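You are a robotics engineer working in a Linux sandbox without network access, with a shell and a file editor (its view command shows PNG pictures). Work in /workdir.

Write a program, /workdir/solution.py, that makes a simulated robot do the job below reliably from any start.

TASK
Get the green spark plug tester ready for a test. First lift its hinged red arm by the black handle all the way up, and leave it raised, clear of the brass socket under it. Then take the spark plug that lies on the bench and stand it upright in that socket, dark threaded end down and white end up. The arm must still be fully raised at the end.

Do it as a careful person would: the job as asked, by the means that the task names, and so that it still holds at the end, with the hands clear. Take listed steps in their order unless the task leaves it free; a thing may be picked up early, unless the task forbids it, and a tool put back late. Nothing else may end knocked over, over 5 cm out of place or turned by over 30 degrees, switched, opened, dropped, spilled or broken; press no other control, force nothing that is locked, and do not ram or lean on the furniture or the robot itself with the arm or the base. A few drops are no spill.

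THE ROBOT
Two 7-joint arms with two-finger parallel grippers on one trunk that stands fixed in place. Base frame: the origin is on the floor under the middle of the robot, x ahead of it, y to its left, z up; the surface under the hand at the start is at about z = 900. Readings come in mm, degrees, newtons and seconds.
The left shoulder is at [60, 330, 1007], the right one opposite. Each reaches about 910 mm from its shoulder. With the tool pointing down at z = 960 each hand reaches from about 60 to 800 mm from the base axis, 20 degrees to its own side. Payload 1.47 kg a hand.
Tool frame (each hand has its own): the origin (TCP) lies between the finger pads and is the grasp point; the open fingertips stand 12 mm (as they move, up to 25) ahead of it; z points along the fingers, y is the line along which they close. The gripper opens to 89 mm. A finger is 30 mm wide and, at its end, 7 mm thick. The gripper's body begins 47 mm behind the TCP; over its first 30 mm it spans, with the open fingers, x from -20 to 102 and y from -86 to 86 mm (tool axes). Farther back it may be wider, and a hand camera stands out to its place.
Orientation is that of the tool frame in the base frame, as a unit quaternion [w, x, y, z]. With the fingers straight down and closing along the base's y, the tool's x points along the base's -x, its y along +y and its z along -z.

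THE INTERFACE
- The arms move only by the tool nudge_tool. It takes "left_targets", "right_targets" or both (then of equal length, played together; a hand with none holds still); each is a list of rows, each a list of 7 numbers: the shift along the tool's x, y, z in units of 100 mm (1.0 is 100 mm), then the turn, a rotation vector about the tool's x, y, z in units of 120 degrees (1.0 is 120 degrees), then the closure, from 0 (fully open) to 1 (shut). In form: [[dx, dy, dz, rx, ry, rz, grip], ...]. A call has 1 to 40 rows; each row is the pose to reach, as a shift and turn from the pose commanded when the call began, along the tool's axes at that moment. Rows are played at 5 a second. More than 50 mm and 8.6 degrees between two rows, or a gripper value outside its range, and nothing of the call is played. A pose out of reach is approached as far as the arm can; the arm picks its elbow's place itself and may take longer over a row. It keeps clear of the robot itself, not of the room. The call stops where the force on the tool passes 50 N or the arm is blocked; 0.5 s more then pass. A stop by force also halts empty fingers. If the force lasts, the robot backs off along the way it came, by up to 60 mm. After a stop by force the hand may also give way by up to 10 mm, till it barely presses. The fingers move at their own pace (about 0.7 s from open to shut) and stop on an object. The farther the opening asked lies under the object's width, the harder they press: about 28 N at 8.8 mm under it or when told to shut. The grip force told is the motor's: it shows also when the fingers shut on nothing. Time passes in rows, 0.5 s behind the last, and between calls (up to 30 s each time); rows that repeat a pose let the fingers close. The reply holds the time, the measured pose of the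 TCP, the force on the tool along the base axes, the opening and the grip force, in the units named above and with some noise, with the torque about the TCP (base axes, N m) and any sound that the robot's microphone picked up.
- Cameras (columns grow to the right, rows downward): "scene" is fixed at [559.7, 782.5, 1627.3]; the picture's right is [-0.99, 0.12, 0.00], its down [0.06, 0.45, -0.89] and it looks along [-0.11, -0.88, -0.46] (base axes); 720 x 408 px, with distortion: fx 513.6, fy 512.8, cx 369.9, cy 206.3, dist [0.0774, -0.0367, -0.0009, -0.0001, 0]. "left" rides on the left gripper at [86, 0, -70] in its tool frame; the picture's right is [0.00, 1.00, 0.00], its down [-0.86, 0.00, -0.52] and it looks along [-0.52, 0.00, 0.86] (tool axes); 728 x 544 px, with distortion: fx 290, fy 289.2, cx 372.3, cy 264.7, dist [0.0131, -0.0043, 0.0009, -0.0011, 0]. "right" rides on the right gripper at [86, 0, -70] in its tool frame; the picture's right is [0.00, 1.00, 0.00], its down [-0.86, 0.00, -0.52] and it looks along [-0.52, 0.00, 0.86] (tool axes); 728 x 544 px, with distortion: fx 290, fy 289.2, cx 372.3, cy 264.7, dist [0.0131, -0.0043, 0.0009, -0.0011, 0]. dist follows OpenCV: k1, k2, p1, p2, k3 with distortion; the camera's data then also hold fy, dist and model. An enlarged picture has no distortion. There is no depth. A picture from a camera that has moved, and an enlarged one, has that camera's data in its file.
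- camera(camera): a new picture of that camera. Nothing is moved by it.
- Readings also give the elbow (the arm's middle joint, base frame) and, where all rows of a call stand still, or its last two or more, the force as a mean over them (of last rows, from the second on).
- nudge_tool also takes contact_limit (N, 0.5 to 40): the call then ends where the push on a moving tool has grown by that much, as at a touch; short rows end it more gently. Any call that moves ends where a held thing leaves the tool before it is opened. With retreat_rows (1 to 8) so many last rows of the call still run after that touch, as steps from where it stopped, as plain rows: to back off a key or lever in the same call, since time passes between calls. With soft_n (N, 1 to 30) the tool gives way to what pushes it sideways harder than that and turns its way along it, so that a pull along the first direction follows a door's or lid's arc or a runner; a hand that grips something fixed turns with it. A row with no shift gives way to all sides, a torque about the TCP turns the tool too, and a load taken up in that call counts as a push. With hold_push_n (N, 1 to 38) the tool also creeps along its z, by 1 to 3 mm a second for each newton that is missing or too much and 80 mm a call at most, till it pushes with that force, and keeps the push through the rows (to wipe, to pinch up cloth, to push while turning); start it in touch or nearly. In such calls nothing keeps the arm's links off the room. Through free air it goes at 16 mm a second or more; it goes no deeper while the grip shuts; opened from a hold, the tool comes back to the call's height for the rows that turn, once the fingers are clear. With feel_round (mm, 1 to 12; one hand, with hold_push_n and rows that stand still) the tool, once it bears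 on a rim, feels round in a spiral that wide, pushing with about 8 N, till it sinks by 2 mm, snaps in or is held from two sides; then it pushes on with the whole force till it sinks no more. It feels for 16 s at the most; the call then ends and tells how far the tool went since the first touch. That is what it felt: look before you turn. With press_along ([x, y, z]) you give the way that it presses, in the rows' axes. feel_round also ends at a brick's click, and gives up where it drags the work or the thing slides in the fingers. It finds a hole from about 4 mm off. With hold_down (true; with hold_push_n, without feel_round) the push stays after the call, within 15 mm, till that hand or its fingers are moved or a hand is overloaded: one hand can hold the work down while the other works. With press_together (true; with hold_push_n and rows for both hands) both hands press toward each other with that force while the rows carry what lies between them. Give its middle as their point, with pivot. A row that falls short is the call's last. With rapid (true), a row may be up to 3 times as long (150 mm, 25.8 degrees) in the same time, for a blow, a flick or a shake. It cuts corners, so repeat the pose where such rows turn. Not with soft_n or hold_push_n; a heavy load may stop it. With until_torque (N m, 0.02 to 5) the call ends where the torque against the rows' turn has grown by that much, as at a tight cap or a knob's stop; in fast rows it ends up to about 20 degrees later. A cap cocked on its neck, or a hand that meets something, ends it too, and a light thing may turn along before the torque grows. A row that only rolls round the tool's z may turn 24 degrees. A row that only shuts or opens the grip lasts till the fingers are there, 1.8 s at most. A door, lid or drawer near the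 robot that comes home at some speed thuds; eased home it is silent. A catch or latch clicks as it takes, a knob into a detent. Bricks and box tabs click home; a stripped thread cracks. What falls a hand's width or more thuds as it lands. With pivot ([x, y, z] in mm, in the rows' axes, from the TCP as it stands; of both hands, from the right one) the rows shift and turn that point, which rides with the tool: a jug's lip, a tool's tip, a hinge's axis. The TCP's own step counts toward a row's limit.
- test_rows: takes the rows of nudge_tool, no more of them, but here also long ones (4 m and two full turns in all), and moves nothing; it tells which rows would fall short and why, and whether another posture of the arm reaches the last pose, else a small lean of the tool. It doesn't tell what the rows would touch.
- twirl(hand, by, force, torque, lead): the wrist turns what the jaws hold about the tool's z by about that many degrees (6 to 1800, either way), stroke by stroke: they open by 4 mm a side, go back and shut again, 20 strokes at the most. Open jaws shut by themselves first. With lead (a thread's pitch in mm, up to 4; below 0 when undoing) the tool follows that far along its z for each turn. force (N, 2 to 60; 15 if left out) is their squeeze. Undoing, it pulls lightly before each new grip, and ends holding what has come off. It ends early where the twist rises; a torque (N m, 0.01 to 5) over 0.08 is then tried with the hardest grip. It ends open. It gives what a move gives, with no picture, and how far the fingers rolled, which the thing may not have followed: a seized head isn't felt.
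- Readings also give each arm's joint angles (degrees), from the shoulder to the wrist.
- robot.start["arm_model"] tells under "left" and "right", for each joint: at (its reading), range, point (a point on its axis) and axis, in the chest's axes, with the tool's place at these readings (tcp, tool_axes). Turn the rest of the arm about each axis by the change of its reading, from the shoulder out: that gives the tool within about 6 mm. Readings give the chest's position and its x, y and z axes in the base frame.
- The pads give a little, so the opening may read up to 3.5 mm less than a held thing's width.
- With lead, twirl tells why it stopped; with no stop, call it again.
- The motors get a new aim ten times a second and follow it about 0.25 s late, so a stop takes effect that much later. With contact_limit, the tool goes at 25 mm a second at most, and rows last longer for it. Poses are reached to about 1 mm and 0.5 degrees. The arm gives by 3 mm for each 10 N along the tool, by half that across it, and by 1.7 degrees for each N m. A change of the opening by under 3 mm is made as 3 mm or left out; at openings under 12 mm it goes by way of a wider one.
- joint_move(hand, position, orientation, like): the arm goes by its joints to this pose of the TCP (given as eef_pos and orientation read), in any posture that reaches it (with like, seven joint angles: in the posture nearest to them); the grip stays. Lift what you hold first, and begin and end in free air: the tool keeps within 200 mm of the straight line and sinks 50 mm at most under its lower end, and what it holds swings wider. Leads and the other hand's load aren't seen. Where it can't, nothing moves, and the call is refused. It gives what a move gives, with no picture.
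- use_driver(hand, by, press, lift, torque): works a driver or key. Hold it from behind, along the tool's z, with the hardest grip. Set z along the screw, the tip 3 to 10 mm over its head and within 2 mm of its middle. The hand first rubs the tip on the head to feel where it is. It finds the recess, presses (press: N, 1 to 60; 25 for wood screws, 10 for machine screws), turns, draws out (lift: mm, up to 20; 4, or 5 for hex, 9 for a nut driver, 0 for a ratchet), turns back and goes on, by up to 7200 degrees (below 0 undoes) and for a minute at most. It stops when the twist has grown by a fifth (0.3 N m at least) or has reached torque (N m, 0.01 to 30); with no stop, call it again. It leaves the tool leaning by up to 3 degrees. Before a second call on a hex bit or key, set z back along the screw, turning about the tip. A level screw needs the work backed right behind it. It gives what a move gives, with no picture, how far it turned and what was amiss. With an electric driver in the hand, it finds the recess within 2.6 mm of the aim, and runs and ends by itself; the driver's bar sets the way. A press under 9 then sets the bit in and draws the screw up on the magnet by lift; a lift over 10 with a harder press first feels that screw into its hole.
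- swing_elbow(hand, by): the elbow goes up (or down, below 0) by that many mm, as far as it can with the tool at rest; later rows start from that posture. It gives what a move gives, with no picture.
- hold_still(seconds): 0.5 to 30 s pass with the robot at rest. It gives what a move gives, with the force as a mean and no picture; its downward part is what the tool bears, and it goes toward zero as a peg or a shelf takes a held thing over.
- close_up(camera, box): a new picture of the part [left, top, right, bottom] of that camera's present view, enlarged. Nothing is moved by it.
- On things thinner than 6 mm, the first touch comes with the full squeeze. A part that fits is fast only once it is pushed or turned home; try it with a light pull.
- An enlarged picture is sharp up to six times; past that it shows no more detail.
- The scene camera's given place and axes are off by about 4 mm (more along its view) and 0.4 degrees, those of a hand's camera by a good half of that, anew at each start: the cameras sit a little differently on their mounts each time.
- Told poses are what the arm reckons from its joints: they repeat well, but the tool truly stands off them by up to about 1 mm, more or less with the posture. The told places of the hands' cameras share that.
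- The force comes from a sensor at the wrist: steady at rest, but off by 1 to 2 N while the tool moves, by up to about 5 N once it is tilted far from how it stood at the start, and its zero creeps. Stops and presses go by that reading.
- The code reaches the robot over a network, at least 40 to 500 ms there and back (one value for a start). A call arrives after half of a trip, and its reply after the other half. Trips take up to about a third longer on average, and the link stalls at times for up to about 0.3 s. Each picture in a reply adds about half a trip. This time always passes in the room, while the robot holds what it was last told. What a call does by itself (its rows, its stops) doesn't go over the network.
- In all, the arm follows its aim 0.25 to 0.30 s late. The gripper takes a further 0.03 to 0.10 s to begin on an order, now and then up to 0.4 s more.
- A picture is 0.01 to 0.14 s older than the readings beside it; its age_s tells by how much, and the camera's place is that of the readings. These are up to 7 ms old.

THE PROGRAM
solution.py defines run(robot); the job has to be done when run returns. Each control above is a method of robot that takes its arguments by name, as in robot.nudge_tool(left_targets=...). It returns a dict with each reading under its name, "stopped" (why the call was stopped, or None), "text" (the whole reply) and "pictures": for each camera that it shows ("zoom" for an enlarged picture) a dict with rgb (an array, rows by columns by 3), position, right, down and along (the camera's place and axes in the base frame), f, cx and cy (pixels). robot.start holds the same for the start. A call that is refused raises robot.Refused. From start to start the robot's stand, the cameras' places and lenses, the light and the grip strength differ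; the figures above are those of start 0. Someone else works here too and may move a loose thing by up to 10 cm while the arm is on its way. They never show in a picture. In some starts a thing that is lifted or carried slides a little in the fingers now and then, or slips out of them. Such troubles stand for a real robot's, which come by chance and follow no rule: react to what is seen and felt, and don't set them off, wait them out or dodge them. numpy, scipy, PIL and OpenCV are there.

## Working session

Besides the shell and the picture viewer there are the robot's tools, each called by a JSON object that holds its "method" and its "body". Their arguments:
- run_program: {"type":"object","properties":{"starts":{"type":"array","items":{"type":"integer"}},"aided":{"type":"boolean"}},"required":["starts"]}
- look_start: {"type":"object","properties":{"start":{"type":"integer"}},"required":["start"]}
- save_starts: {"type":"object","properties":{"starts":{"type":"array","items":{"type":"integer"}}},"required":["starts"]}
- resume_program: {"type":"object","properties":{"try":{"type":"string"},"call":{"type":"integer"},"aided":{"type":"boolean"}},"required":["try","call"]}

Start 0 reads:
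clock: 0.0
left_eef_pos: [281.9, 152.3, 1354.3]
left_orientation: [0.001, 0.0, 1.0, 0.002]
left_ft_force: [0.0, 0.0, 0.0]
left_wrist_torque: [0.0, 0.0, 0.0]
left_finger_gap: 88.7
left_grasp_force: 0.0
left_joint angles: [34.1, -6.0, 3.8, 50.9, 0.3, 135.2, -141.8]
left_elbow: [76.0, 315.1, 1304.0]
right_eef_pos: [296.7, -119.9, 1354.8]
right_orientation: [0.0, -0.001, 1.0, 0.002]
right_ft_force: [0.0, 0.0, 0.0]
right_wrist_torque: [0.0, 0.0, 0.0]
right_finger_gap: 88.7
right_grasp_force: 0.1
right_joint angles: [38.1, 2.2, 3.7, 40.7, -0.1, 137.0, -138.3]
right_elbow: [107.9, -288.0, 1298.0]
chest position: [0.1, 0.0, 1007.0]
chest axes: [[1.0, 0.0, 0.0], [0.0, 1.0, 0.0], [0.0, 0.0, 1.0]]
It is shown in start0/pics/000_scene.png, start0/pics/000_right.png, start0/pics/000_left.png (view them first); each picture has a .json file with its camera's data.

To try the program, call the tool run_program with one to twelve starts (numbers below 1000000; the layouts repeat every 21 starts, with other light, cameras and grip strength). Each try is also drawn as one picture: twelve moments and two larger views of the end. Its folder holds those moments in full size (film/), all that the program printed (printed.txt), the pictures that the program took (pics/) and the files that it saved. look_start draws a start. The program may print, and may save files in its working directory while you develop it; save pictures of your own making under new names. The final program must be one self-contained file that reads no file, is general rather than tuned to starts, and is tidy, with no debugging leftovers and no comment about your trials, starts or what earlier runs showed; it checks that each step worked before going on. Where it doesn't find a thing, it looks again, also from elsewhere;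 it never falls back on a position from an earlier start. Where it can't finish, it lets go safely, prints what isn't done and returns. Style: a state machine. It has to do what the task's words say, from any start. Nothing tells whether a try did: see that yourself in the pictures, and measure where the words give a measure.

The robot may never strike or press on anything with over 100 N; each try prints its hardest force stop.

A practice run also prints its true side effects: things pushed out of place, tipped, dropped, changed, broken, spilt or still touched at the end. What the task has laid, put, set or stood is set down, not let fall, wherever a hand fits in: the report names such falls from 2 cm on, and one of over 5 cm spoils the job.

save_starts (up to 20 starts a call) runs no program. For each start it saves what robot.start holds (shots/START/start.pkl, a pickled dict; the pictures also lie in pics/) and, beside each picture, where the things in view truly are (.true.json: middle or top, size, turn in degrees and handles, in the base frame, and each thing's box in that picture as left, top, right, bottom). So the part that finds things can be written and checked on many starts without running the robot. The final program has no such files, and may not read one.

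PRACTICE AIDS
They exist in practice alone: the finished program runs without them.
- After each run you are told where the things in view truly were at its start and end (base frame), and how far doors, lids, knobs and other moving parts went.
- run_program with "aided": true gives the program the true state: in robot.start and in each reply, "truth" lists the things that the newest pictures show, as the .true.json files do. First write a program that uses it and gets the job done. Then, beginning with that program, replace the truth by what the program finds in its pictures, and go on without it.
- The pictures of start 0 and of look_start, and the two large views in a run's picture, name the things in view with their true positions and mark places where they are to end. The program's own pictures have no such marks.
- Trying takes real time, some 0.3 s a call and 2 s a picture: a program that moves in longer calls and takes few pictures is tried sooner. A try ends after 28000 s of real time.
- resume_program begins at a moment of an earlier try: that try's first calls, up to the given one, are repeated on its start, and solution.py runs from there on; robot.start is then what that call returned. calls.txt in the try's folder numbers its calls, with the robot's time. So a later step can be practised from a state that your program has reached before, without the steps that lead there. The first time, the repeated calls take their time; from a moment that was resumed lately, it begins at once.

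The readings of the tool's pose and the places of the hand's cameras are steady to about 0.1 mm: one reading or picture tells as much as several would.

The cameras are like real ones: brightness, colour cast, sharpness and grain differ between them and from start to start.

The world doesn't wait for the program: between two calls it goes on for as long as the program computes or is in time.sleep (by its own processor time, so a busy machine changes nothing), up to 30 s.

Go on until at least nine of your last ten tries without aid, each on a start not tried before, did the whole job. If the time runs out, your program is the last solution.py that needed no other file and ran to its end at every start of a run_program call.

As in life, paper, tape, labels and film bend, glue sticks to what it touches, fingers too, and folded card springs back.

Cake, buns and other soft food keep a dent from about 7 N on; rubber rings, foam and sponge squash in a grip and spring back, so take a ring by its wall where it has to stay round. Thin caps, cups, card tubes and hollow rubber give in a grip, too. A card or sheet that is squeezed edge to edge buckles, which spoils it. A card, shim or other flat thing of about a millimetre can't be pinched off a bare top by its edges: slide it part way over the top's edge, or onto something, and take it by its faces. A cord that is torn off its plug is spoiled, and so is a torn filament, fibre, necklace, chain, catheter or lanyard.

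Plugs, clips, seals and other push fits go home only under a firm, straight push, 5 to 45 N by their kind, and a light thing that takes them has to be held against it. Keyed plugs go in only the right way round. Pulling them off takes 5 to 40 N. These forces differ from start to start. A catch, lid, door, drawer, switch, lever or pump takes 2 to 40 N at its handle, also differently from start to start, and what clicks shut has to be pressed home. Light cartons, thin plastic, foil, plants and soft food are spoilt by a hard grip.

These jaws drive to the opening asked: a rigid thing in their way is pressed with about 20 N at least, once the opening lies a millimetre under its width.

```bash
cd /workdir; ls -laR . | head -50; cat start0/pics/*.json; nproc; free -g; python3 -c "import cv2, numpy, scipy; print(cv2.__version__, numpy.__version__, scipy.__version__)"
```

```text
.:
total 16
drwxr-xr-x  4 agent agent 4096 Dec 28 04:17 .
drwxr-xr-x 22 root  root  4096 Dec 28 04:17 ..
drwxr-xr-x  2 agent agent 4096 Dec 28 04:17 pics
drwxr-xr-x  3 agent agent 4096 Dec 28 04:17 start0

./pics:
total 8
drwxr-xr-x 2 agent agent 4096 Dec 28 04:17 .
drwxr-xr-x 4 agent agent 4096 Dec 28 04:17 ..

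./start0:
total 12
drwxr-xr-x 3 agent agent 4096 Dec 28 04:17 .
drwxr-xr-x 4 agent agent 4096 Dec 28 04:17 ..
drwxr-xr-x 2 agent agent 4096 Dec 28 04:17 pics

./start0/pics:
total 1556
drwxr-xr-x 2 agent agent   4096 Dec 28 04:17 .
drwxr-xr-x 3 agent agent   4096 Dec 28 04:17 ..
-rw-r--r-- 1 agent agent    272 Jan  1  1970 000_left.json
-rw-r--r-- 1 agent agent 565224 Jan  1  1970 000_left.png
-rw-r--r-- 1 agent agent    274 Jan  1  1970 000_right.json
-rw-r--r-- 1 agent agent 519449 Jan  1  1970 000_right.png
-rw-r--r-- 1 agent agent    274 Jan  1  1970 000_scene.json
-rw-r--r-- 1 agent agent 484011 Jan  1  1970 000_scene.png
{"position": [195.9, 152.2, 1424.3], "right": [0.0015, 1.0, 0.0037], "down": [0.8554, -0.0032, 0.5181], "along": [0.5181, 0.0024, -0.8554], "f": 290.0, "cx": 372.3, "cy": 264.7, "fy": 289.2, "dist": [0.0131, -0.0043, 0.0009, -0.0011, 0], "model": "radial", "age_s": 0.049}{"position": [210.0, -119.8, 1425.8], "right": [-0.0001, 1.0, 0.0031], "down": [0.8557, -0.0016, 0.5174], "along": [0.5174, 0.0028, -0.8557], "f": 290.0, "cx": 372.3, "cy": 264.7, "fy": 289.2, "dist": [0.0131, -0.0043, 0.0009, -0.0011, 0], "model": "radial", "age_s": 0.045}{"position": [559.7, 782.5, 1627.3], "right": [-0.9924, 0.1233, 0.0], "down": [0.0563, 0.453, -0.8898], "along": [-0.1097, -0.883, -0.4564], "f": 513.6, "cx": 369.9, "cy": 206.3, "fy": 512.8, "dist": [0.0774, -0.0367, -0.0009, -0.0001, 0], "model": "radial", "age_s": 0.042}2
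               total        used        free      shared  buff/cache   available
Mem:               3           0           3           0           0           3
Swap:              0           0           0
4.12.0 2.3.5 1.16.1
```

View /workdir/start0/pics/000_scene.png

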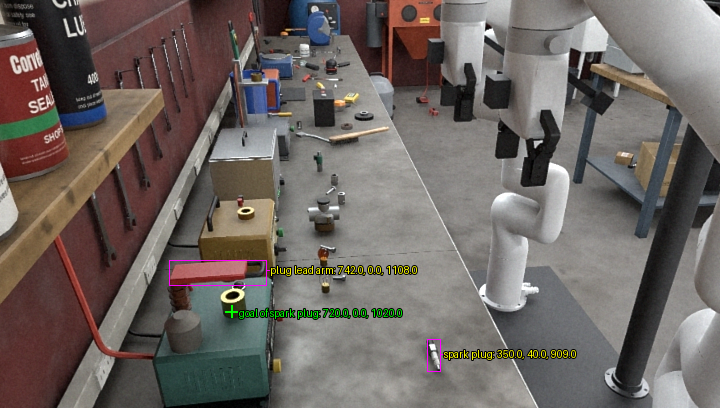

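View /workdir/start0/pics/000_right.png

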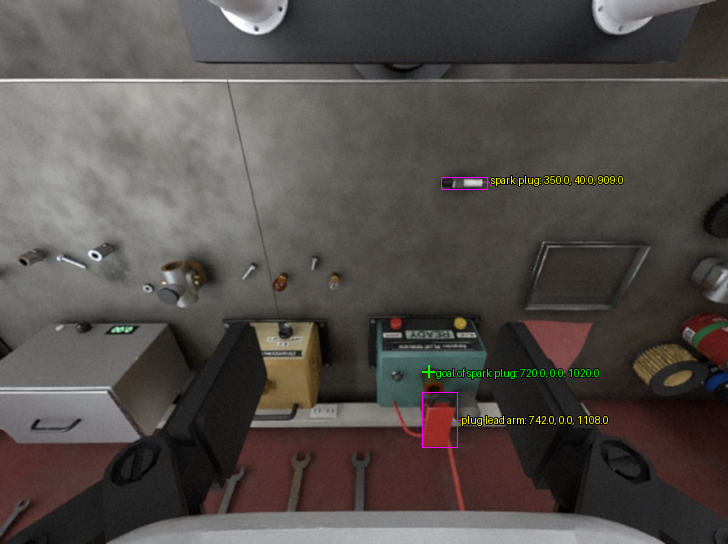

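View /workdir/start0/pics/000_left.png

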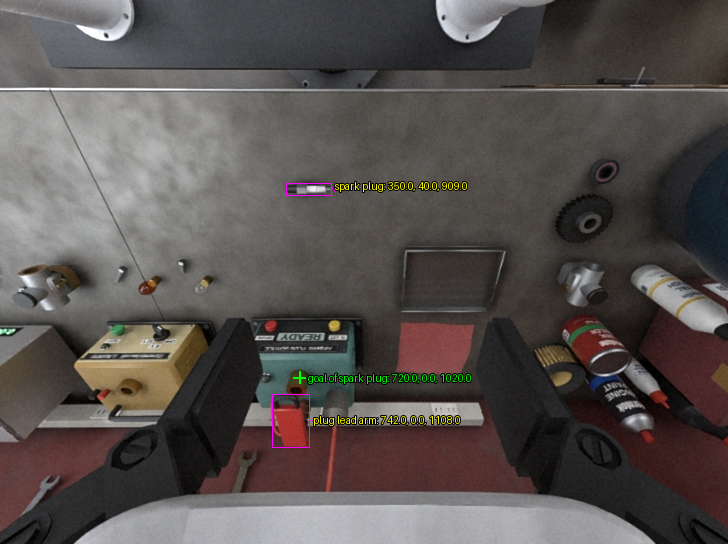

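{"method": "save_starts", "body": {"starts": [0,1,2,3,4,5,6,7,8,9,10,11,12,13,14,15,16,17,18,19]}}

```text
shots/0: start.pkl, pics/000_scene.true.json, pics/000_right.true.json, pics/000_left.true.json
shots/1: start.pkl, pics/000_scene.true.json, pics/000_right.true.json, pics/000_left.true.json
shots/2: start.pkl, pics/000_scene.true.json, pics/000_right.true.json, pics/000_left.true.json
shots/3: start.pkl, pics/000_scene.true.json, pics/000_right.true.json, pics/000_left.true.json
shots/4: start.pkl, pics/000_scene.true.json, pics/000_right.true.json, pics/000_left.true.json
shots/5: start.pkl, pics/000_scene.true.json, pics/000_right.true.json, pics/000_left.true.json
shots/6: start.pkl, pics/000_scene.true.json, pics/000_right.true.json, pics/000_left.true.json
shots/7: start.pkl, pics/000_scene.true.json, pics/000_right.true.json, pics/000_left.true.json
shots/8: start.pkl, pics/000_scene.true.json, pics/000_right.true.json, pics/000_left.true.json
shots/9: start.pkl, pics/000_scene.true.json, pics/000_right.true.json, pics/000_left.true.json
shots/10: start.pkl, pics/000_scene.true.json, pics/000_right.true.json, pics/000_left.true.json
shots/11: start.pkl, pics/000_scene.true.json, pics/000_right.true.json, pics/000_left.true.json
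shots/12: start.pkl, pics/000_scene.true.json, pics/000_right.true.json, pics/000_left.true.json
shots/13: start.pkl, pics/000_scene.true.json, pics/000_right.true.json, pics/000_left.true.json
shots/14: start.pkl, pics/000_scene.true.json, pics/000_right.true.json, pics/000_left.true.json
shots/15: start.pkl, pics/000_scene.true.json, pics/000_right.true.json, pics/000_left.true.json
shots/16: start.pkl, pics/000_scene.true.json, pics/000_right.true.json, pics/000_left.true.json
shots/17: start.pkl, pics/000_scene.true.json, pics/000_right.true.json, pics/000_left.true.json
shots/18: start.pkl, pics/000_scene.true.json, pics/000_right.true.json, pics/000_left.true.json
shots/19: start.pkl, pics/000_scene.true.json, pics/000_right.true.json, pics/000_left.true.json
```

```bash
cd /workdir; ls -R shots/0; cat shots/0/pics/*.true.json; python3 -c "
import pickle
d=pickle.load(open('shots/0/start.pkl','rb'))
for k,v in d.items():
    if k=='pictures':
        for c,p in v.items(): print(c,{a:(b if a!='rgb' else b.shape) for a,b in p.items()})
    else: print(k,':',v)
"
```

```text
shots/0:
pics
start.pkl

shots/0/pics:
000_left.json
000_left.png
000_left.true.json
000_right.json
000_right.png
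000_right.true.json
000_scene.json
000_scene.png
000_scene.true.json
{"time_s": 0.0, "things": [{"name": "plug lead arm", "centre": [742.0, 0.0, 1108.0], "handles": [[662.0, 0.0, 1109.0]], "moves": "turns", "axis": [0.0, 1.0, 0.0], "pivot": [810.0, 0.0, 1109.0], "now": -0.0, "shut_open": [0.0, 95.0], "box": [272, 394, 309, 447]}, {"name": "spark plug", "centre": [350.0, 40.0, 909.0], "size": [21.0, 18.0, 80.0], "yaw": 0.0, "tilt": 90, "foot_top_z": [895.0, 923.0], "box": [286, 183, 331, 195]}, {"name": "plug tester socket", "top": [720.0, 0.0, 1020.0], "size": [26.0, 26.0], "yaw": -90.0}]}{"time_s": 0.0, "things": [{"name": "plug lead arm", "centre": [742.0, 0.0, 1108.0], "handles": [[662.0, 0.0, 1109.0]], "moves": "turns", "axis": [0.0, 1.0, 0.0], "pivot": [810.0, 0.0, 1109.0], "now": -0.0, "shut_open": [0.0, 95.0], "box": [422, 392, 457, 447]}, {"name": "spark plug", "centre": [350.0, 40.0, 909.0], "size": [21.0, 18.0, 80.0], "yaw": 0.0, "tilt": 90, "foot_top_z": [895.0, 923.0], "box": [441, 177, 487, 189]}, {"name": "plug tester socket", "top": [720.0, 0.0, 1020.0], "size": [26.0, 26.0], "yaw": -90.0}]}{"time_s": 0.0, "things": [{"name": "plug lead arm", "centre": [742.0, 0.0, 1108.0], "handles": [[662.0, 0.0, 1109.0]], "moves": "turns", "axis": [0.0, 1.0, 0.0], "pivot": [810.0, 0.0, 1109.0], "now": -0.0, "shut_open": [0.0, 95.0], "box": [169, 260, 266, 285]}, {"name": "spark plug", "centre": [350.0, 40.0, 909.0], "size": [21.0, 18.0, 80.0], "yaw": 0.0, "tilt": 90, "foot_top_z": [895.0, 923.0], "box": [427, 339, 440, 371]}, {"name": "plug tester socket", "top": [720.0, 0.0, 1020.0], "size": [26.0, 26.0], "yaw": -90.0}]}stopped : None
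text : clock: 0.0
left_eef_pos: [281.9, 152.3, 1354.3]
left_orientation: [0.001, 0.0, 1.0, 0.002]
left_ft_force: [0.0, 0.0, 0.0]
left_wrist_torque: [0.0, 0.0, 0.0]
left_finger_gap: 88.7
left_grasp_force: 0.0
left_joint angles: [34.1, -6.0, 3.8, 50.9, 0.3, 135.2, -141.8]
left_elbow: [76.0, 315.1, 1304.0]
right_eef_pos: [296.7, -119.9, 1354.8]
right_orientation: [0.0, -0.001, 1.0, 0.002]
right_ft_force: [0.0, 0.0, 0.0]
right_wrist_torque: [0.0, 0.0, 0.0]
right_finger_gap: 88.7
right_grasp_force: 0.1
right_joint angles: [38.1, 2.2, 3.7, 40.7, -0.1, 137.0, -138.3]
right_elbow: [107.9, -288.0, 1298.0]
chest position: [0.1, 0.0, 1007.0]
chest axes: [[1.0, 0.0, 0.0], [0.0, 1.0, 0.0], [0.0, 0.0, 1.0]]
clock : 0.0
left_eef_pos : [281.9, 152.3, 1354.3]
left_orientation : [0.001, 0.0, 1.0, 0.002]
left_ft_force : [0.0, 0.0, 0.0]
left_wrist_torque : [0.0, 0.0, 0.0]
left_finger_gap : 88.7
left_grasp_force : 0.0
left_joint angles : [34.1, -6.0, 3.8, 50.9, 0.3, 135.2, -141.8]
left_elbow : [76.0, 315.1, 1304.0]
right_eef_pos : [296.7, -119.9, 1354.8]
right_orientation : [0.0, -0.001, 1.0, 0.002]
right_ft_force : [0.0, 0.0, 0.0]
right_wrist_torque : [0.0, 0.0, 0.0]
right_finger_gap : 88.7
right_grasp_force : 0.1
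right_joint angles : [38.1, 2.2, 3.7, 40.7, -0.1, 137.0, -138.3]
right_elbow : [107.9, -288.0, 1298.0]
chest position : [0.1, 0.0, 1007.0]
chest axes : [[1.0, 0.0, 0.0], [0.0, 1.0, 0.0], [0.0, 0.0, 1.0]]
scene {'position': array([ 559.7,  782.5, 1627.3]), 'right': array([-0.9924,  0.1233,  0.    ]), 'down': array([ 0.0563,  0.453 , -0.8898]), 'along': array([-0.1097, -0.883 , -0.4564]), 'f': 513.6, 'cx': 369.9, 'cy': 206.3, 'fy': 512.8, 'dist': array([ 0.0774, -0.0367, -0.0009, -0.0001,  0.    ]), 'model': 'radial', 'age_s': 0.042, 'rgb': (408, 720, 3)}
right {'position': array([ 210. , -119.8, 1425.8]), 'right': array([-1.0e-04,  1.0e+00,  3.1e-03]), 'down': array([ 0.8557, -0.0016,  0.5174]), 'along': array([ 0.5174,  0.0028, -0.8557]), 'f': 290.0, 'cx': 372.3, 'cy': 264.7, 'fy': 289.2, 'dist': array([ 0.0131, -0.0043,  0.0009, -0.0011,  0.    ]), 'model': 'radial', 'age_s': 0.045, 'rgb': (544, 728, 3)}
left {'position': array([ 195.9,  152.2, 1424.3]), 'right': array([0.0015, 1.    , 0.0037]), 'down': array([ 0.8554, -0.0032,  0.5181]), 'along': array([ 0.5181,  0.0024, -0.8554]), 'f': 290.0, 'cx': 372.3, 'cy': 264.7, 'fy': 289.2, 'dist': array([ 0.0131, -0.0043,  0.0009, -0.0011,  0.    ]), 'model': 'radial', 'age_s': 0.049, 'rgb': (544, 728, 3)}
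arm_model : {'left': {'at': [34.12, -6.0, 3.82, 50.88, 0.33, 135.16, -141.85], 'range': [[-175.0, 175.0], [-116.0, 118.0], [-175.0, 175.0], [-3.0, 181.0], [-175.0, 175.0], [-95.0, 178.0], [-175.0, 175.0]], 'point': [[60.0, 330.0, 0.0], [60.0, 330.0, 0.0], [34.7, 347.2, 291.4], [75.8, 315.0, 296.9], [222.0, 198.6, 594.2], [222.0, 198.6, 594.2], [281.8, 151.9, 497.1]], 'axis': [[0.0, 0.0, -1.0], [0.5609, 0.8279, 0.0], [0.0865, -0.0586, -0.9945], [0.6146, 0.7888, 0.007], [-0.5538, 0.4377, -0.7083], [0.6178, 0.7863, 0.0028], [-0.0009, -0.0029, 1.0]], 'slides': [False, False, False, False, False, False, False], 'tcp': [281.9, 152.3, 347.3], 'tool_axes': [[-1.0, 0.0001, -0.0009], [0.0001, 1.0, 0.0029], [0.0009, 0.0029, -1.0]]}, 'right': {'at': [38.11, 2.19, 3.7, 40.73, -0.07, 136.96, -138.34], 'range': [[-175.0, 175.0], [-116.0, 118.0], [-175.0, 175.0], [-3.0, 181.0], [-175.0, 175.0], [-95.0, 178.0], [-175.0, 175.0]], 'point': [[60.0, -330.0, 0.0], [60.0, -330.0, 0.0], [68.8, -323.1, 292.8], [107.9, -288.1, 290.8], [239.9, -171.1, 594.4], [239.9, -171.1, 594.4], [296.7, -120.2, 497.6]], 'axis': [[0.0, 0.0, 1.0], [-0.6172, 0.7868, 0.0], [0.0301, 0.0236, 0.9993], [-0.6666, 0.7454, 0.0025], [0.5087, 0.4525, 0.7324], [-0.666, 0.746, 0.0017], [0.0005, 0.0027, -1.0]], 'slides': [False, False, False, False, False, False, False], 'tcp': [296.8, -119.8, 347.8], 'tool_axes': [[-1.0, -0.0018, -0.0005], [-0.0018, 1.0, 0.0027], [0.0005, 0.0027, -1.0]]}}
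```

{"method": "save_starts", "body": {"starts": [20]}}

```text
shots/20: start.pkl, pics/000_scene.true.json, pics/000_right.true.json, pics/000_left.true.json
```

```bash
cd /workdir; cat > summ.py <<'E'
import pickle, json, sys, numpy as np, cv2
for s in range(21):
    d=pickle.load(open(f'shots/{s}/start.pkl','rb'))
    th={}
    for c in ['scene','left','right']:
        for t in json.load(open(f'shots/{s}/pics/000_{c}.true.json'))['things']:
            th.setdefault(t['name'],t); th[t['name']].setdefault('seen',[]).append(c[0])
    print(s,'L',d['left_eef_pos'],'R',d['right_eef_pos'],'scene',d['pictures']['scene']['position'], d['chest position'])
    for n,t in th.items():
        t.pop('box',None)
        print('    ',t)
E
python3 summ.py
```

```text
0 L [281.9, 152.3, 1354.3] R [296.7, -119.9, 1354.8] scene [ 559.7  782.5 1627.3] [0.1, 0.0, 1007.0]
     {'name': 'plug lead arm', 'centre': [742.0, 0.0, 1108.0], 'handles': [[662.0, 0.0, 1109.0]], 'moves': 'turns', 'axis': [0.0, 1.0, 0.0], 'pivot': [810.0, 0.0, 1109.0], 'now': -0.0, 'shut_open': [0.0, 95.0], 'seen': ['s', 'l', 'r']}
     {'name': 'spark plug', 'centre': [350.0, 40.0, 909.0], 'size': [21.0, 18.0, 80.0], 'yaw': 0.0, 'tilt': 90, 'foot_top_z': [895.0, 923.0], 'seen': ['s', 'l', 'r']}
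     {'name': 'plug tester socket', 'top': [720.0, 0.0, 1020.0], 'size': [26.0, 26.0], 'yaw': -90.0, 'seen': ['s', 'l', 'r']}
1 L [287.5, 141.5, 1354.6] R [299.0, -115.3, 1354.7] scene [ 829.6 -640.6 1685.3] [-0.2, 0.1, 1006.9]
     {'name': 'plug lead arm', 'centre': [792.0, 0.0, 1108.0], 'handles': [[712.0, 0.0, 1109.0]], 'moves': 'turns', 'axis': [0.0, 1.0, 0.0], 'pivot': [860.0, 0.0, 1109.0], 'now': -0.0, 'shut_open': [0.0, 95.0], 'seen': ['s', 'l', 'r']}
     {'name': 'spark plug', 'centre': [400.0, 40.0, 909.0], 'size': [21.0, 18.0, 80.0], 'yaw': 0.0, 'tilt': 90, 'foot_top_z': [895.0, 923.0], 'seen': ['s', 'l', 'r']}
     {'name': 'plug tester socket', 'top': [770.0, 0.0, 1020.0], 'size': [26.0, 26.0], 'yaw': -90.0, 'seen': ['s', 'l', 'r']}
2 L [327.1, 330.1, 1229.0] R [285.9, -143.4, 1354.4] scene [ 720.3 -467.5 1874.6] [0.0, 0.1, 1007.1]
     {'name': 'plug lead arm', 'centre': [792.0, -50.0, 1108.0], 'handles': [[712.0, -50.0, 1109.0]], 'moves': 'turns', 'axis': [0.0, 1.0, 0.0], 'pivot': [860.0, -50.0, 1109.0], 'now': -0.0, 'shut_open': [0.0, 95.0], 'seen': ['s', 'l', 'r']}
     {'name': 'spark plug', 'centre': [400.0, -10.0, 909.0], 'size': [21.0, 18.0, 80.0], 'yaw': 0.0, 'tilt': 90, 'foot_top_z': [895.0, 923.0], 'seen': ['s', 'l', 'r']}
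     {'name': 'plug tester socket', 'top': [770.0, -50.0, 1020.0], 'size': [26.0, 26.0], 'yaw': -90.0, 'seen': ['s', 'l', 'r']}
     {'name': 'ball bearing', 'centre': [369.0, 507.0, 907.0], 'size': [42.0, 42.0, 14.0], 'yaw': 147.0, 'tilt': 0, 'foot_top_z': [900.0, 914.0], 'seen': ['s', 'l', 'r']}
     {'name': 'gearwheel', 'centre': [459.0, 506.0, 914.0], 'size': [95.0, 95.0, 28.0], 'yaw': 107.0, 'tilt': 0, 'foot_top_z': [900.0, 928.0], 'seen': ['s', 'l', 'r']}
     {'name': 'steel parts tray', 'centre': [600.0, 270.0, 910.0], 'size': [200.0, 160.0, 20.0], 'yaw': -90.0, 'tilt': 0, 'foot_top_z': [900.0, 920.0], 'seen': ['s', 'l', 'r']}
     {'name': 'carburettor', 'centre': [583.0, 531.0, 941.0], 'size': [56.0, 84.0, 82.0], 'yaw': -91.0, 'tilt': 0, 'foot_top_z': [900.0, 982.0], 'seen': ['s', 'l', 'r']}
3 L [304.2, 98.7, 1354.3] R [291.9, -133.4, 1354.4] scene [ 269.8  612.8 1806.7] [0.0, -0.2, 1006.9]
     {'name': 'plug lead arm', 'centre': [742.0, 0.0, 1108.0], 'handles': [[662.0, 0.0, 1109.0]], 'moves': 'turns', 'axis': [0.0, 1.0, 0.0], 'pivot': [810.0, 0.0, 1109.0], 'now': -0.0, 'shut_open': [0.0, 95.0], 'seen': ['s', 'l', 'r']}
     {'name': 'spark plug', 'centre': [350.0, 40.0, 909.0], 'size': [21.0, 18.0, 80.0], 'yaw': 0.0, 'tilt': 90, 'foot_top_z': [895.0, 923.0], 'seen': ['s', 'l', 'r']}
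     {'name': 'plug tester socket', 'top': [720.0, 0.0, 1020.0], 'size': [26.0, 26.0], 'yaw': -90.0, 'seen': ['s', 'l', 'r']}
4 L [303.5, 102.7, 1354.6] R [299.3, -113.8, 1354.6] scene [ 699.8  537.  1866. ] [0.0, 0.1, 1007.1]
     {'name': 'plug lead arm', 'centre': [792.0, 0.0, 1108.0], 'handles': [[712.0, 0.0, 1109.0]], 'moves': 'turns', 'axis': [0.0, 1.0, 0.0], 'pivot': [860.0, 0.0, 1109.0], 'now': -0.0, 'shut_open': [0.0, 95.0], 'seen': ['s', 'l', 'r']}
     {'name': 'spark plug', 'centre': [400.0, 40.0, 909.0], 'size': [21.0, 18.0, 80.0], 'yaw': 0.0, 'tilt': 90, 'foot_top_z': [895.0, 923.0], 'seen': ['s', 'l', 'r']}
     {'name': 'plug tester socket', 'top': [770.0, 0.0, 1020.0], 'size': [26.0, 26.0], 'yaw': -90.0, 'seen': ['s', 'l', 'r']}
5 L [295.9, 123.8, 1354.4] R [280.5, -153.9, 1353.9] scene [ 845.4 -687.6 1648.9] [-0.1, -0.0, 1007.2]
     {'name': 'plug lead arm', 'centre': [792.0, -50.0, 1108.0], 'handles': [[712.0, -50.0, 1109.0]], 'moves': 'turns', 'axis': [0.0, 1.0, 0.0], 'pivot': [860.0, -50.0, 1109.0], 'now': -0.0, 'shut_open': [0.0, 95.0], 'seen': ['s', 'l', 'r']}
     {'name': 'spark plug', 'centre': [400.0, -10.0, 909.0], 'size': [21.0, 18.0, 80.0], 'yaw': 0.0, 'tilt': 90, 'foot_top_z': [895.0, 923.0], 'seen': ['s', 'l', 'r']}
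     {'name': 'plug tester socket', 'top': [770.0, -50.0, 1020.0], 'size': [26.0, 26.0], 'yaw': -90.0, 'seen': ['s', 'l', 'r']}
6 L [298.0, 117.8, 1354.3] R [296.8, -120.3, 1354.3] scene [ 812.4 -524.8 1803.9] [0.0, -0.0, 1006.9]
     {'name': 'plug lead arm', 'centre': [742.0, 0.0, 1108.0], 'handles': [[662.0, 0.0, 1109.0]], 'moves': 'turns', 'axis': [0.0, 1.0, 0.0], 'pivot': [810.0, 0.0, 1109.0], 'now': -0.0, 'shut_open': [0.0, 95.0], 'seen': ['s', 'l', 'r']}
     {'name': 'spark plug', 'centre': [350.0, 40.0, 909.0], 'size': [21.0, 18.0, 80.0], 'yaw': 0.0, 'tilt': 90, 'foot_top_z': [895.0, 923.0], 'seen': ['s', 'l', 'r']}
     {'name': 'plug tester socket', 'top': [720.0, 0.0, 1020.0], 'size': [26.0, 26.0], 'yaw': -90.0, 'seen': ['s', 'l', 'r']}
7 L [290.2, 134.8, 1354.5] R [304.5, -99.4, 1354.2] scene [ 666.1 -656.5 1745.6] [-0.0, 0.1, 1007.1]
     {'name': 'plug lead arm', 'centre': [792.0, 0.0, 1108.0], 'handles': [[712.0, 0.0, 1109.0]], 'moves': 'turns', 'axis': [0.0, 1.0, 0.0], 'pivot': [860.0, 0.0, 1109.0], 'now': -0.0, 'shut_open': [0.0, 95.0], 'seen': ['s', 'l', 'r']}
     {'name': 'spark plug', 'centre': [400.0, 40.0, 909.0], 'size': [21.0, 18.0, 80.0], 'yaw': 0.0, 'tilt': 90, 'foot_top_z': [895.0, 923.0], 'seen': ['s', 'l', 'r']}
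     {'name': 'plug tester socket', 'top': [770.0, 0.0, 1020.0], 'size': [26.0, 26.0], 'yaw': -90.0, 'seen': ['s', 'l', 'r']}
8 L [291.2, 132.9, 1354.9] R [282.9, -150.4, 1354.5] scene [ 828.2 -470.4 1874.2] [-0.1, 0.1, 1006.9]
     {'name': 'plug lead arm', 'centre': [792.0, -50.0, 1108.0], 'handles': [[712.0, -50.0, 1109.0]], 'moves': 'turns', 'axis': [0.0, 1.0, 0.0], 'pivot': [860.0, -50.0, 1109.0], 'now': -0.0, 'shut_open': [0.0, 95.0], 'seen': ['s', 'l', 'r']}
     {'name': 'spark plug', 'centre': [400.0, -10.0, 909.0], 'size': [21.0, 18.0, 80.0], 'yaw': 0.0, 'tilt': 90, 'foot_top_z': [895.0, 923.0], 'seen': ['s', 'l', 'r']}
     {'name': 'plug tester socket', 'top': [770.0, -50.0, 1020.0], 'size': [26.0, 26.0], 'yaw': -90.0, 'seen': ['s', 'l', 'r']}
9 L [290.1, 136.0, 1354.3] R [286.3, -144.4, 1354.2] scene [ 452.4  622.6 1828.6] [-0.2, -0.0, 1007.0]
     {'name': 'plug lead arm', 'centre': [742.0, 0.0, 1108.0], 'handles': [[662.0, 0.0, 1109.0]], 'moves': 'turns', 'axis': [0.0, 1.0, 0.0], 'pivot': [810.0, 0.0, 1109.0], 'now': -0.0, 'shut_open': [0.0, 95.0], 'seen': ['s', 'l', 'r']}
     {'name': 'spark plug', 'centre': [350.0, 40.0, 909.0], 'size': [21.0, 18.0, 80.0], 'yaw': 0.0, 'tilt': 90, 'foot_top_z': [895.0, 923.0], 'seen': ['s', 'l', 'r']}
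     {'name': 'plug tester socket', 'top': [720.0, 0.0, 1020.0], 'size': [26.0, 26.0], 'yaw': -90.0, 'seen': ['s', 'l', 'r']}
10 L [297.6, 117.9, 1354.5] R [287.0, -142.1, 1354.4] scene [ 563.1 -547.7 1903.1] [-0.1, 0.0, 1007.2]
     {'name': 'plug lead arm', 'centre': [792.0, 0.0, 1108.0], 'handles': [[712.0, 0.0, 1109.0]], 'moves': 'turns', 'axis': [0.0, 1.0, 0.0], 'pivot': [860.0, 0.0, 1109.0], 'now': -0.0, 'shut_open': [0.0, 95.0], 'seen': ['s', 'l', 'r']}
     {'name': 'spark plug', 'centre': [400.0, 40.0, 909.0], 'size': [21.0, 18.0, 80.0], 'yaw': 0.0, 'tilt': 90, 'foot_top_z': [895.0, 923.0], 'seen': ['s', 'l', 'r']}
     {'name': 'plug tester socket', 'top': [770.0, 0.0, 1020.0], 'size': [26.0, 26.0], 'yaw': -90.0, 'seen': ['s', 'l', 'r']}
11 L [305.6, 95.9, 1353.4] R [293.7, -128.1, 1354.6] scene [  921.3 -1003.1  1801.4] [0.1, 0.0, 1006.9]
     {'name': 'plug lead arm', 'centre': [792.0, -50.0, 1108.0], 'handles': [[712.0, -50.0, 1109.0]], 'moves': 'turns', 'axis': [0.0, 1.0, 0.0], 'pivot': [860.0, -50.0, 1109.0], 'now': -0.0, 'shut_open': [0.0, 95.0], 'seen': ['s', 'l', 'r']}
     {'name': 'spark plug', 'centre': [400.0, -10.0, 909.0], 'size': [21.0, 18.0, 80.0], 'yaw': 0.0, 'tilt': 90, 'foot_top_z': [895.0, 923.0], 'seen': ['s', 'l', 'r']}
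     {'name': 'plug tester socket', 'top': [770.0, -50.0, 1020.0], 'size': [26.0, 26.0], 'yaw': -90.0, 'seen': ['s', 'l', 'r']}
12 L [284.7, 148.1, 1354.3] R [294.7, -125.2, 1354.4] scene [ 316.8  710.3 1724. ] [0.0, 0.1, 1007.1]
     {'name': 'plug lead arm', 'centre': [792.0, 0.0, 1108.0], 'handles': [[712.0, 0.0, 1109.0]], 'moves': 'turns', 'axis': [0.0, 1.0, 0.0], 'pivot': [860.0, 0.0, 1109.0], 'now': -0.0, 'shut_open': [0.0, 95.0], 'seen': ['s', 'l', 'r']}
     {'name': 'spark plug', 'centre': [400.0, 40.0, 909.0], 'size': [21.0, 18.0, 80.0], 'yaw': 0.0, 'tilt': 90, 'foot_top_z': [895.0, 923.0], 'seen': ['s', 'l', 'r']}
     {'name': 'plug tester socket', 'top': [770.0, 0.0, 1020.0], 'size': [26.0, 26.0], 'yaw': -90.0, 'seen': ['s', 'l', 'r']}
13 L [434.0, 329.6, 1229.4] R [286.2, -143.2, 1354.2] scene [ 784.4 -375.4 1917.3] [0.0, -0.0, 1007.0]
     {'name': 'plug lead arm', 'centre': [792.0, -50.0, 1108.0], 'handles': [[712.0, -50.0, 1109.0]], 'moves': 'turns', 'axis': [0.0, 1.0, 0.0], 'pivot': [860.0, -50.0, 1109.0], 'now': -0.0, 'shut_open': [0.0, 95.0], 'seen': ['s', 'l', 'r']}
     {'name': 'spark plug', 'centre': [400.0, -10.0, 909.0], 'size': [21.0, 18.0, 80.0], 'yaw': 0.0, 'tilt': 90, 'foot_top_z': [895.0, 923.0], 'seen': ['s', 'l', 'r']}
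     {'name': 'plug tester socket', 'top': [770.0, -50.0, 1020.0], 'size': [26.0, 26.0], 'yaw': -90.0, 'seen': ['s', 'l', 'r']}
     {'name': 'gearwheel', 'centre': [459.0, 506.0, 914.0], 'size': [95.0, 95.0, 28.0], 'yaw': 107.0, 'tilt': 0, 'foot_top_z': [900.0, 928.0], 'seen': ['s', 'l', 'r']}
     {'name': 'steel parts tray', 'centre': [600.0, 270.0, 910.0], 'size': [200.0, 160.0, 20.0], 'yaw': -90.0, 'tilt': 0, 'foot_top_z': [900.0, 920.0], 'seen': ['s', 'l', 'r']}
     {'name': 'ball bearing', 'centre': [369.0, 507.0, 907.0], 'size': [42.0, 42.0, 14.0], 'yaw': 147.0, 'tilt': 0, 'foot_top_z': [900.0, 914.0], 'seen': ['s', 'l', 'r']}
     {'name': 'carburettor', 'centre': [583.0, 531.0, 941.0], 'size': [56.0, 84.0, 82.0], 'yaw': -91.0, 'tilt': 0, 'foot_top_z': [900.0, 982.0], 'seen': ['s', 'l', 'r']}
14 L [300.4, 110.8, 1354.6] R [284.2, -148.4, 1354.3] scene [ 819.1  538.  1800.8] [0.0, 0.0, 1007.2]
     {'name': 'plug lead arm', 'centre': [792.0, 0.0, 1108.0], 'handles': [[712.0, 0.0, 1109.0]], 'moves': 'turns', 'axis': [0.0, 1.0, 0.0], 'pivot': [860.0, 0.0, 1109.0], 'now': -0.0, 'shut_open': [0.0, 95.0], 'seen': ['s', 'l', 'r']}
     {'name': 'spark plug', 'centre': [400.0, 40.0, 909.0], 'size': [21.0, 18.0, 80.0], 'yaw': 0.0, 'tilt': 90, 'foot_top_z': [895.0, 923.0], 'seen': ['s', 'l', 'r']}
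     {'name': 'plug tester socket', 'top': [770.0, 0.0, 1020.0], 'size': [26.0, 26.0], 'yaw': -90.0, 'seen': ['s', 'l', 'r']}
15 L [303.8, 102.3, 1354.5] R [289.2, -137.4, 1353.9] scene [ 926.1 -818.3 2031.2] [0.4, -0.0, 1007.0]
     {'name': 'plug lead arm', 'centre': [792.0, -50.0, 1108.0], 'handles': [[712.0, -50.0, 1109.0]], 'moves': 'turns', 'axis': [0.0, 1.0, 0.0], 'pivot': [860.0, -50.0, 1109.0], 'now': -0.0, 'shut_open': [0.0, 95.0], 'seen': ['s', 'l', 'r']}
     {'name': 'spark plug', 'centre': [400.0, -10.0, 909.0], 'size': [21.0, 18.0, 80.0], 'yaw': 0.0, 'tilt': 90, 'foot_top_z': [895.0, 923.0], 'seen': ['s', 'l', 'r']}
     {'name': 'plug tester socket', 'top': [770.0, -50.0, 1020.0], 'size': [26.0, 26.0], 'yaw': -90.0, 'seen': ['s', 'l', 'r']}
16 L [327.2, 330.2, 1228.8] R [290.2, -135.5, 1354.4] scene [ 732.1 -663.3 1631.9] [-0.2, -0.0, 1007.0]
     {'name': 'plug lead arm', 'centre': [792.0, -50.0, 1108.0], 'handles': [[712.0, -50.0, 1109.0]], 'moves': 'turns', 'axis': [0.0, 1.0, 0.0], 'pivot': [860.0, -50.0, 1109.0], 'now': -0.0, 'shut_open': [0.0, 95.0], 'seen': ['s', 'l', 'r']}
     {'name': 'spark plug', 'centre': [400.0, -10.0, 909.0], 'size': [21.0, 18.0, 80.0], 'yaw': 0.0, 'tilt': 90, 'foot_top_z': [895.0, 923.0], 'seen': ['s', 'l', 'r']}
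     {'name': 'plug tester socket', 'top': [770.0, -50.0, 1020.0], 'size': [26.0, 26.0], 'yaw': -90.0, 'seen': ['s', 'l', 'r']}
     {'name': 'ball bearing', 'centre': [369.0, 507.0, 907.0], 'size': [42.0, 42.0, 14.0], 'yaw': 147.0, 'tilt': 0, 'foot_top_z': [900.0, 914.0], 'seen': ['s', 'l', 'r']}
     {'name': 'gearwheel', 'centre': [459.0, 506.0, 914.0], 'size': [95.0, 95.0, 28.0], 'yaw': 107.0, 'tilt': 0, 'foot_top_z': [900.0, 928.0], 'seen': ['s', 'l', 'r']}
     {'name': 'steel parts tray', 'centre': [600.0, 270.0, 910.0], 'size': [200.0, 160.0, 20.0], 'yaw': -90.0, 'tilt': 0, 'foot_top_z': [900.0, 920.0], 'seen': ['s', 'l', 'r']}
     {'name': 'carburettor', 'centre': [583.0, 531.0, 941.0], 'size': [56.0, 84.0, 82.0], 'yaw': -91.0, 'tilt': 0, 'foot_top_z': [900.0, 982.0], 'seen': ['s', 'l', 'r']}
17 L [300.0, 112.9, 1354.0] R [282.3, -150.3, 1355.1] scene [ 567.7  635.6 1794.3] [0.1, -0.1, 1007.1]
     {'name': 'plug lead arm', 'centre': [792.0, -50.0, 1108.0], 'handles': [[712.0, -50.0, 1109.0]], 'moves': 'turns', 'axis': [0.0, 1.0, 0.0], 'pivot': [860.0, -50.0, 1109.0], 'now': -0.0, 'shut_open': [0.0, 95.0], 'seen': ['s', 'l', 'r']}
     {'name': 'spark plug', 'centre': [400.0, -10.0, 909.0], 'size': [21.0, 18.0, 80.0], 'yaw': 0.0, 'tilt': 90, 'foot_top_z': [895.0, 923.0], 'seen': ['s', 'l', 'r']}
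     {'name': 'plug tester socket', 'top': [770.0, -50.0, 1020.0], 'size': [26.0, 26.0], 'yaw': -90.0, 'seen': ['s', 'l', 'r']}
18 L [327.1, 329.9, 1229.9] R [299.0, -114.5, 1354.6] scene [ 395.8 -481.5 1896. ] [-0.1, 0.0, 1006.9]
     {'name': 'plug lead arm', 'centre': [792.0, -50.0, 1108.0], 'handles': [[712.0, -50.0, 1109.0]], 'moves': 'turns', 'axis': [0.0, 1.0, 0.0], 'pivot': [860.0, -50.0, 1109.0], 'now': -0.0, 'shut_open': [0.0, 95.0], 'seen': ['s', 'l', 'r']}
     {'name': 'spark plug', 'centre': [400.0, -10.0, 909.0], 'size': [21.0, 18.0, 80.0], 'yaw': 0.0, 'tilt': 90, 'foot_top_z': [895.0, 923.0], 'seen': ['s', 'l', 'r']}
     {'name': 'plug tester socket', 'top': [770.0, -50.0, 1020.0], 'size': [26.0, 26.0], 'yaw': -90.0, 'seen': ['s', 'l', 'r']}
     {'name': 'ball bearing', 'centre': [369.0, 507.0, 907.0], 'size': [42.0, 42.0, 14.0], 'yaw': 147.0, 'tilt': 0, 'foot_top_z': [900.0, 914.0], 'seen': ['s', 'l', 'r']}
     {'name': 'gearwheel', 'centre': [459.0, 506.0, 914.0], 'size': [95.0, 95.0, 28.0], 'yaw': 107.0, 'tilt': 0, 'foot_top_z': [900.0, 928.0], 'seen': ['s', 'l', 'r']}
     {'name': 'steel parts tray', 'centre': [600.0, 270.0, 910.0], 'size': [200.0, 160.0, 20.0], 'yaw': -90.0, 'tilt': 0, 'foot_top_z': [900.0, 920.0], 'seen': ['s', 'l', 'r']}
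     {'name': 'carburettor', 'centre': [583.0, 531.0, 941.0], 'size': [56.0, 84.0, 82.0], 'yaw': -91.0, 'tilt': 0, 'foot_top_z': [900.0, 982.0], 'seen': ['s', 'l', 'r']}
19 L [294.3, 126.1, 1354.7] R [285.2, -145.5, 1354.9] scene [ 647.5 1008.8 1885.5] [-0.0, 0.0, 1007.0]
     {'name': 'plug lead arm', 'centre': [792.0, -50.0, 1108.0], 'handles': [[712.0, -50.0, 1109.0]], 'moves': 'turns', 'axis': [0.0, 1.0, 0.0], 'pivot': [860.0, -50.0, 1109.0], 'now': -0.0, 'shut_open': [0.0, 95.0], 'seen': ['s', 'l', 'r']}
     {'name': 'spark plug', 'centre': [400.0, -10.0, 909.0], 'size': [21.0, 18.0, 80.0], 'yaw': 0.0, 'tilt': 90, 'foot_top_z': [895.0, 923.0], 'seen': ['s', 'l', 'r']}
     {'name': 'plug tester socket', 'top': [770.0, -50.0, 1020.0], 'size': [26.0, 26.0], 'yaw': -90.0, 'seen': ['s', 'l', 'r']}
20 L [299.0, 117.1, 1354.4] R [275.4, -162.8, 1354.6] scene [ 264.1  584.3 1813.3] [-0.1, 0.1, 1007.0]
     {'name': 'plug lead arm', 'centre': [792.0, -50.0, 1108.0], 'handles': [[712.0, -50.0, 1109.0]], 'moves': 'turns', 'axis': [0.0, 1.0, 0.0], 'pivot': [860.0, -50.0, 1109.0], 'now': -0.0, 'shut_open': [0.0, 95.0], 'seen': ['s', 'l', 'r']}
     {'name': 'spark plug', 'centre': [400.0, -10.0, 909.0], 'size': [21.0, 18.0, 80.0], 'yaw': 0.0, 'tilt': 90, 'foot_top_z': [895.0, 923.0], 'seen': ['s', 'l', 'r']}
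     {'name': 'plug tester socket', 'top': [770.0, -50.0, 1020.0], 'size': [26.0, 26.0], 'yaw': -90.0, 'seen': ['s', 'l', 'r']}
```

```bash
cd /workdir; cat > mont.py <<'E'
import pickle, sys, numpy as np, cv2
def mont(ims, cols, scale=1.0):
    ims=[cv2.resize(i,None,fx=scale,fy=scale,interpolation=cv2.INTER_AREA if scale<1 else cv2.INTER_CUBIC) for i in ims]
    h=max(i.shape[0] for i in ims); w=max(i.shape[1] for i in ims)
    rows=(len(ims)+cols-1)//cols
    M=np.zeros((rows*h,cols*w,3),np.uint8)
    for k,i in enumerate(ims):
        r,c=divmod(k,cols); M[r*h:r*h+i.shape[0],c*w:c*w+i.shape[1]]=i
    return M
if __name__=='__main__':
    for cam in ['scene','right']:
        ims=[]
        for s in range(12):
            d=pickle.load(open(f'shots/{s}/start.pkl','rb'))
            im=d['pictures'][cam]['rgb'][:,:,::-1].copy()
            cv2.putText(im,str(s),(10,30),0,1,(0,255,255),2)
            ims.append(im)
        cv2.imwrite(f'/tmp/m_{cam}.png',mont(ims,3,0.7))
E
python3 mont.py
```

```text
(no output)
```

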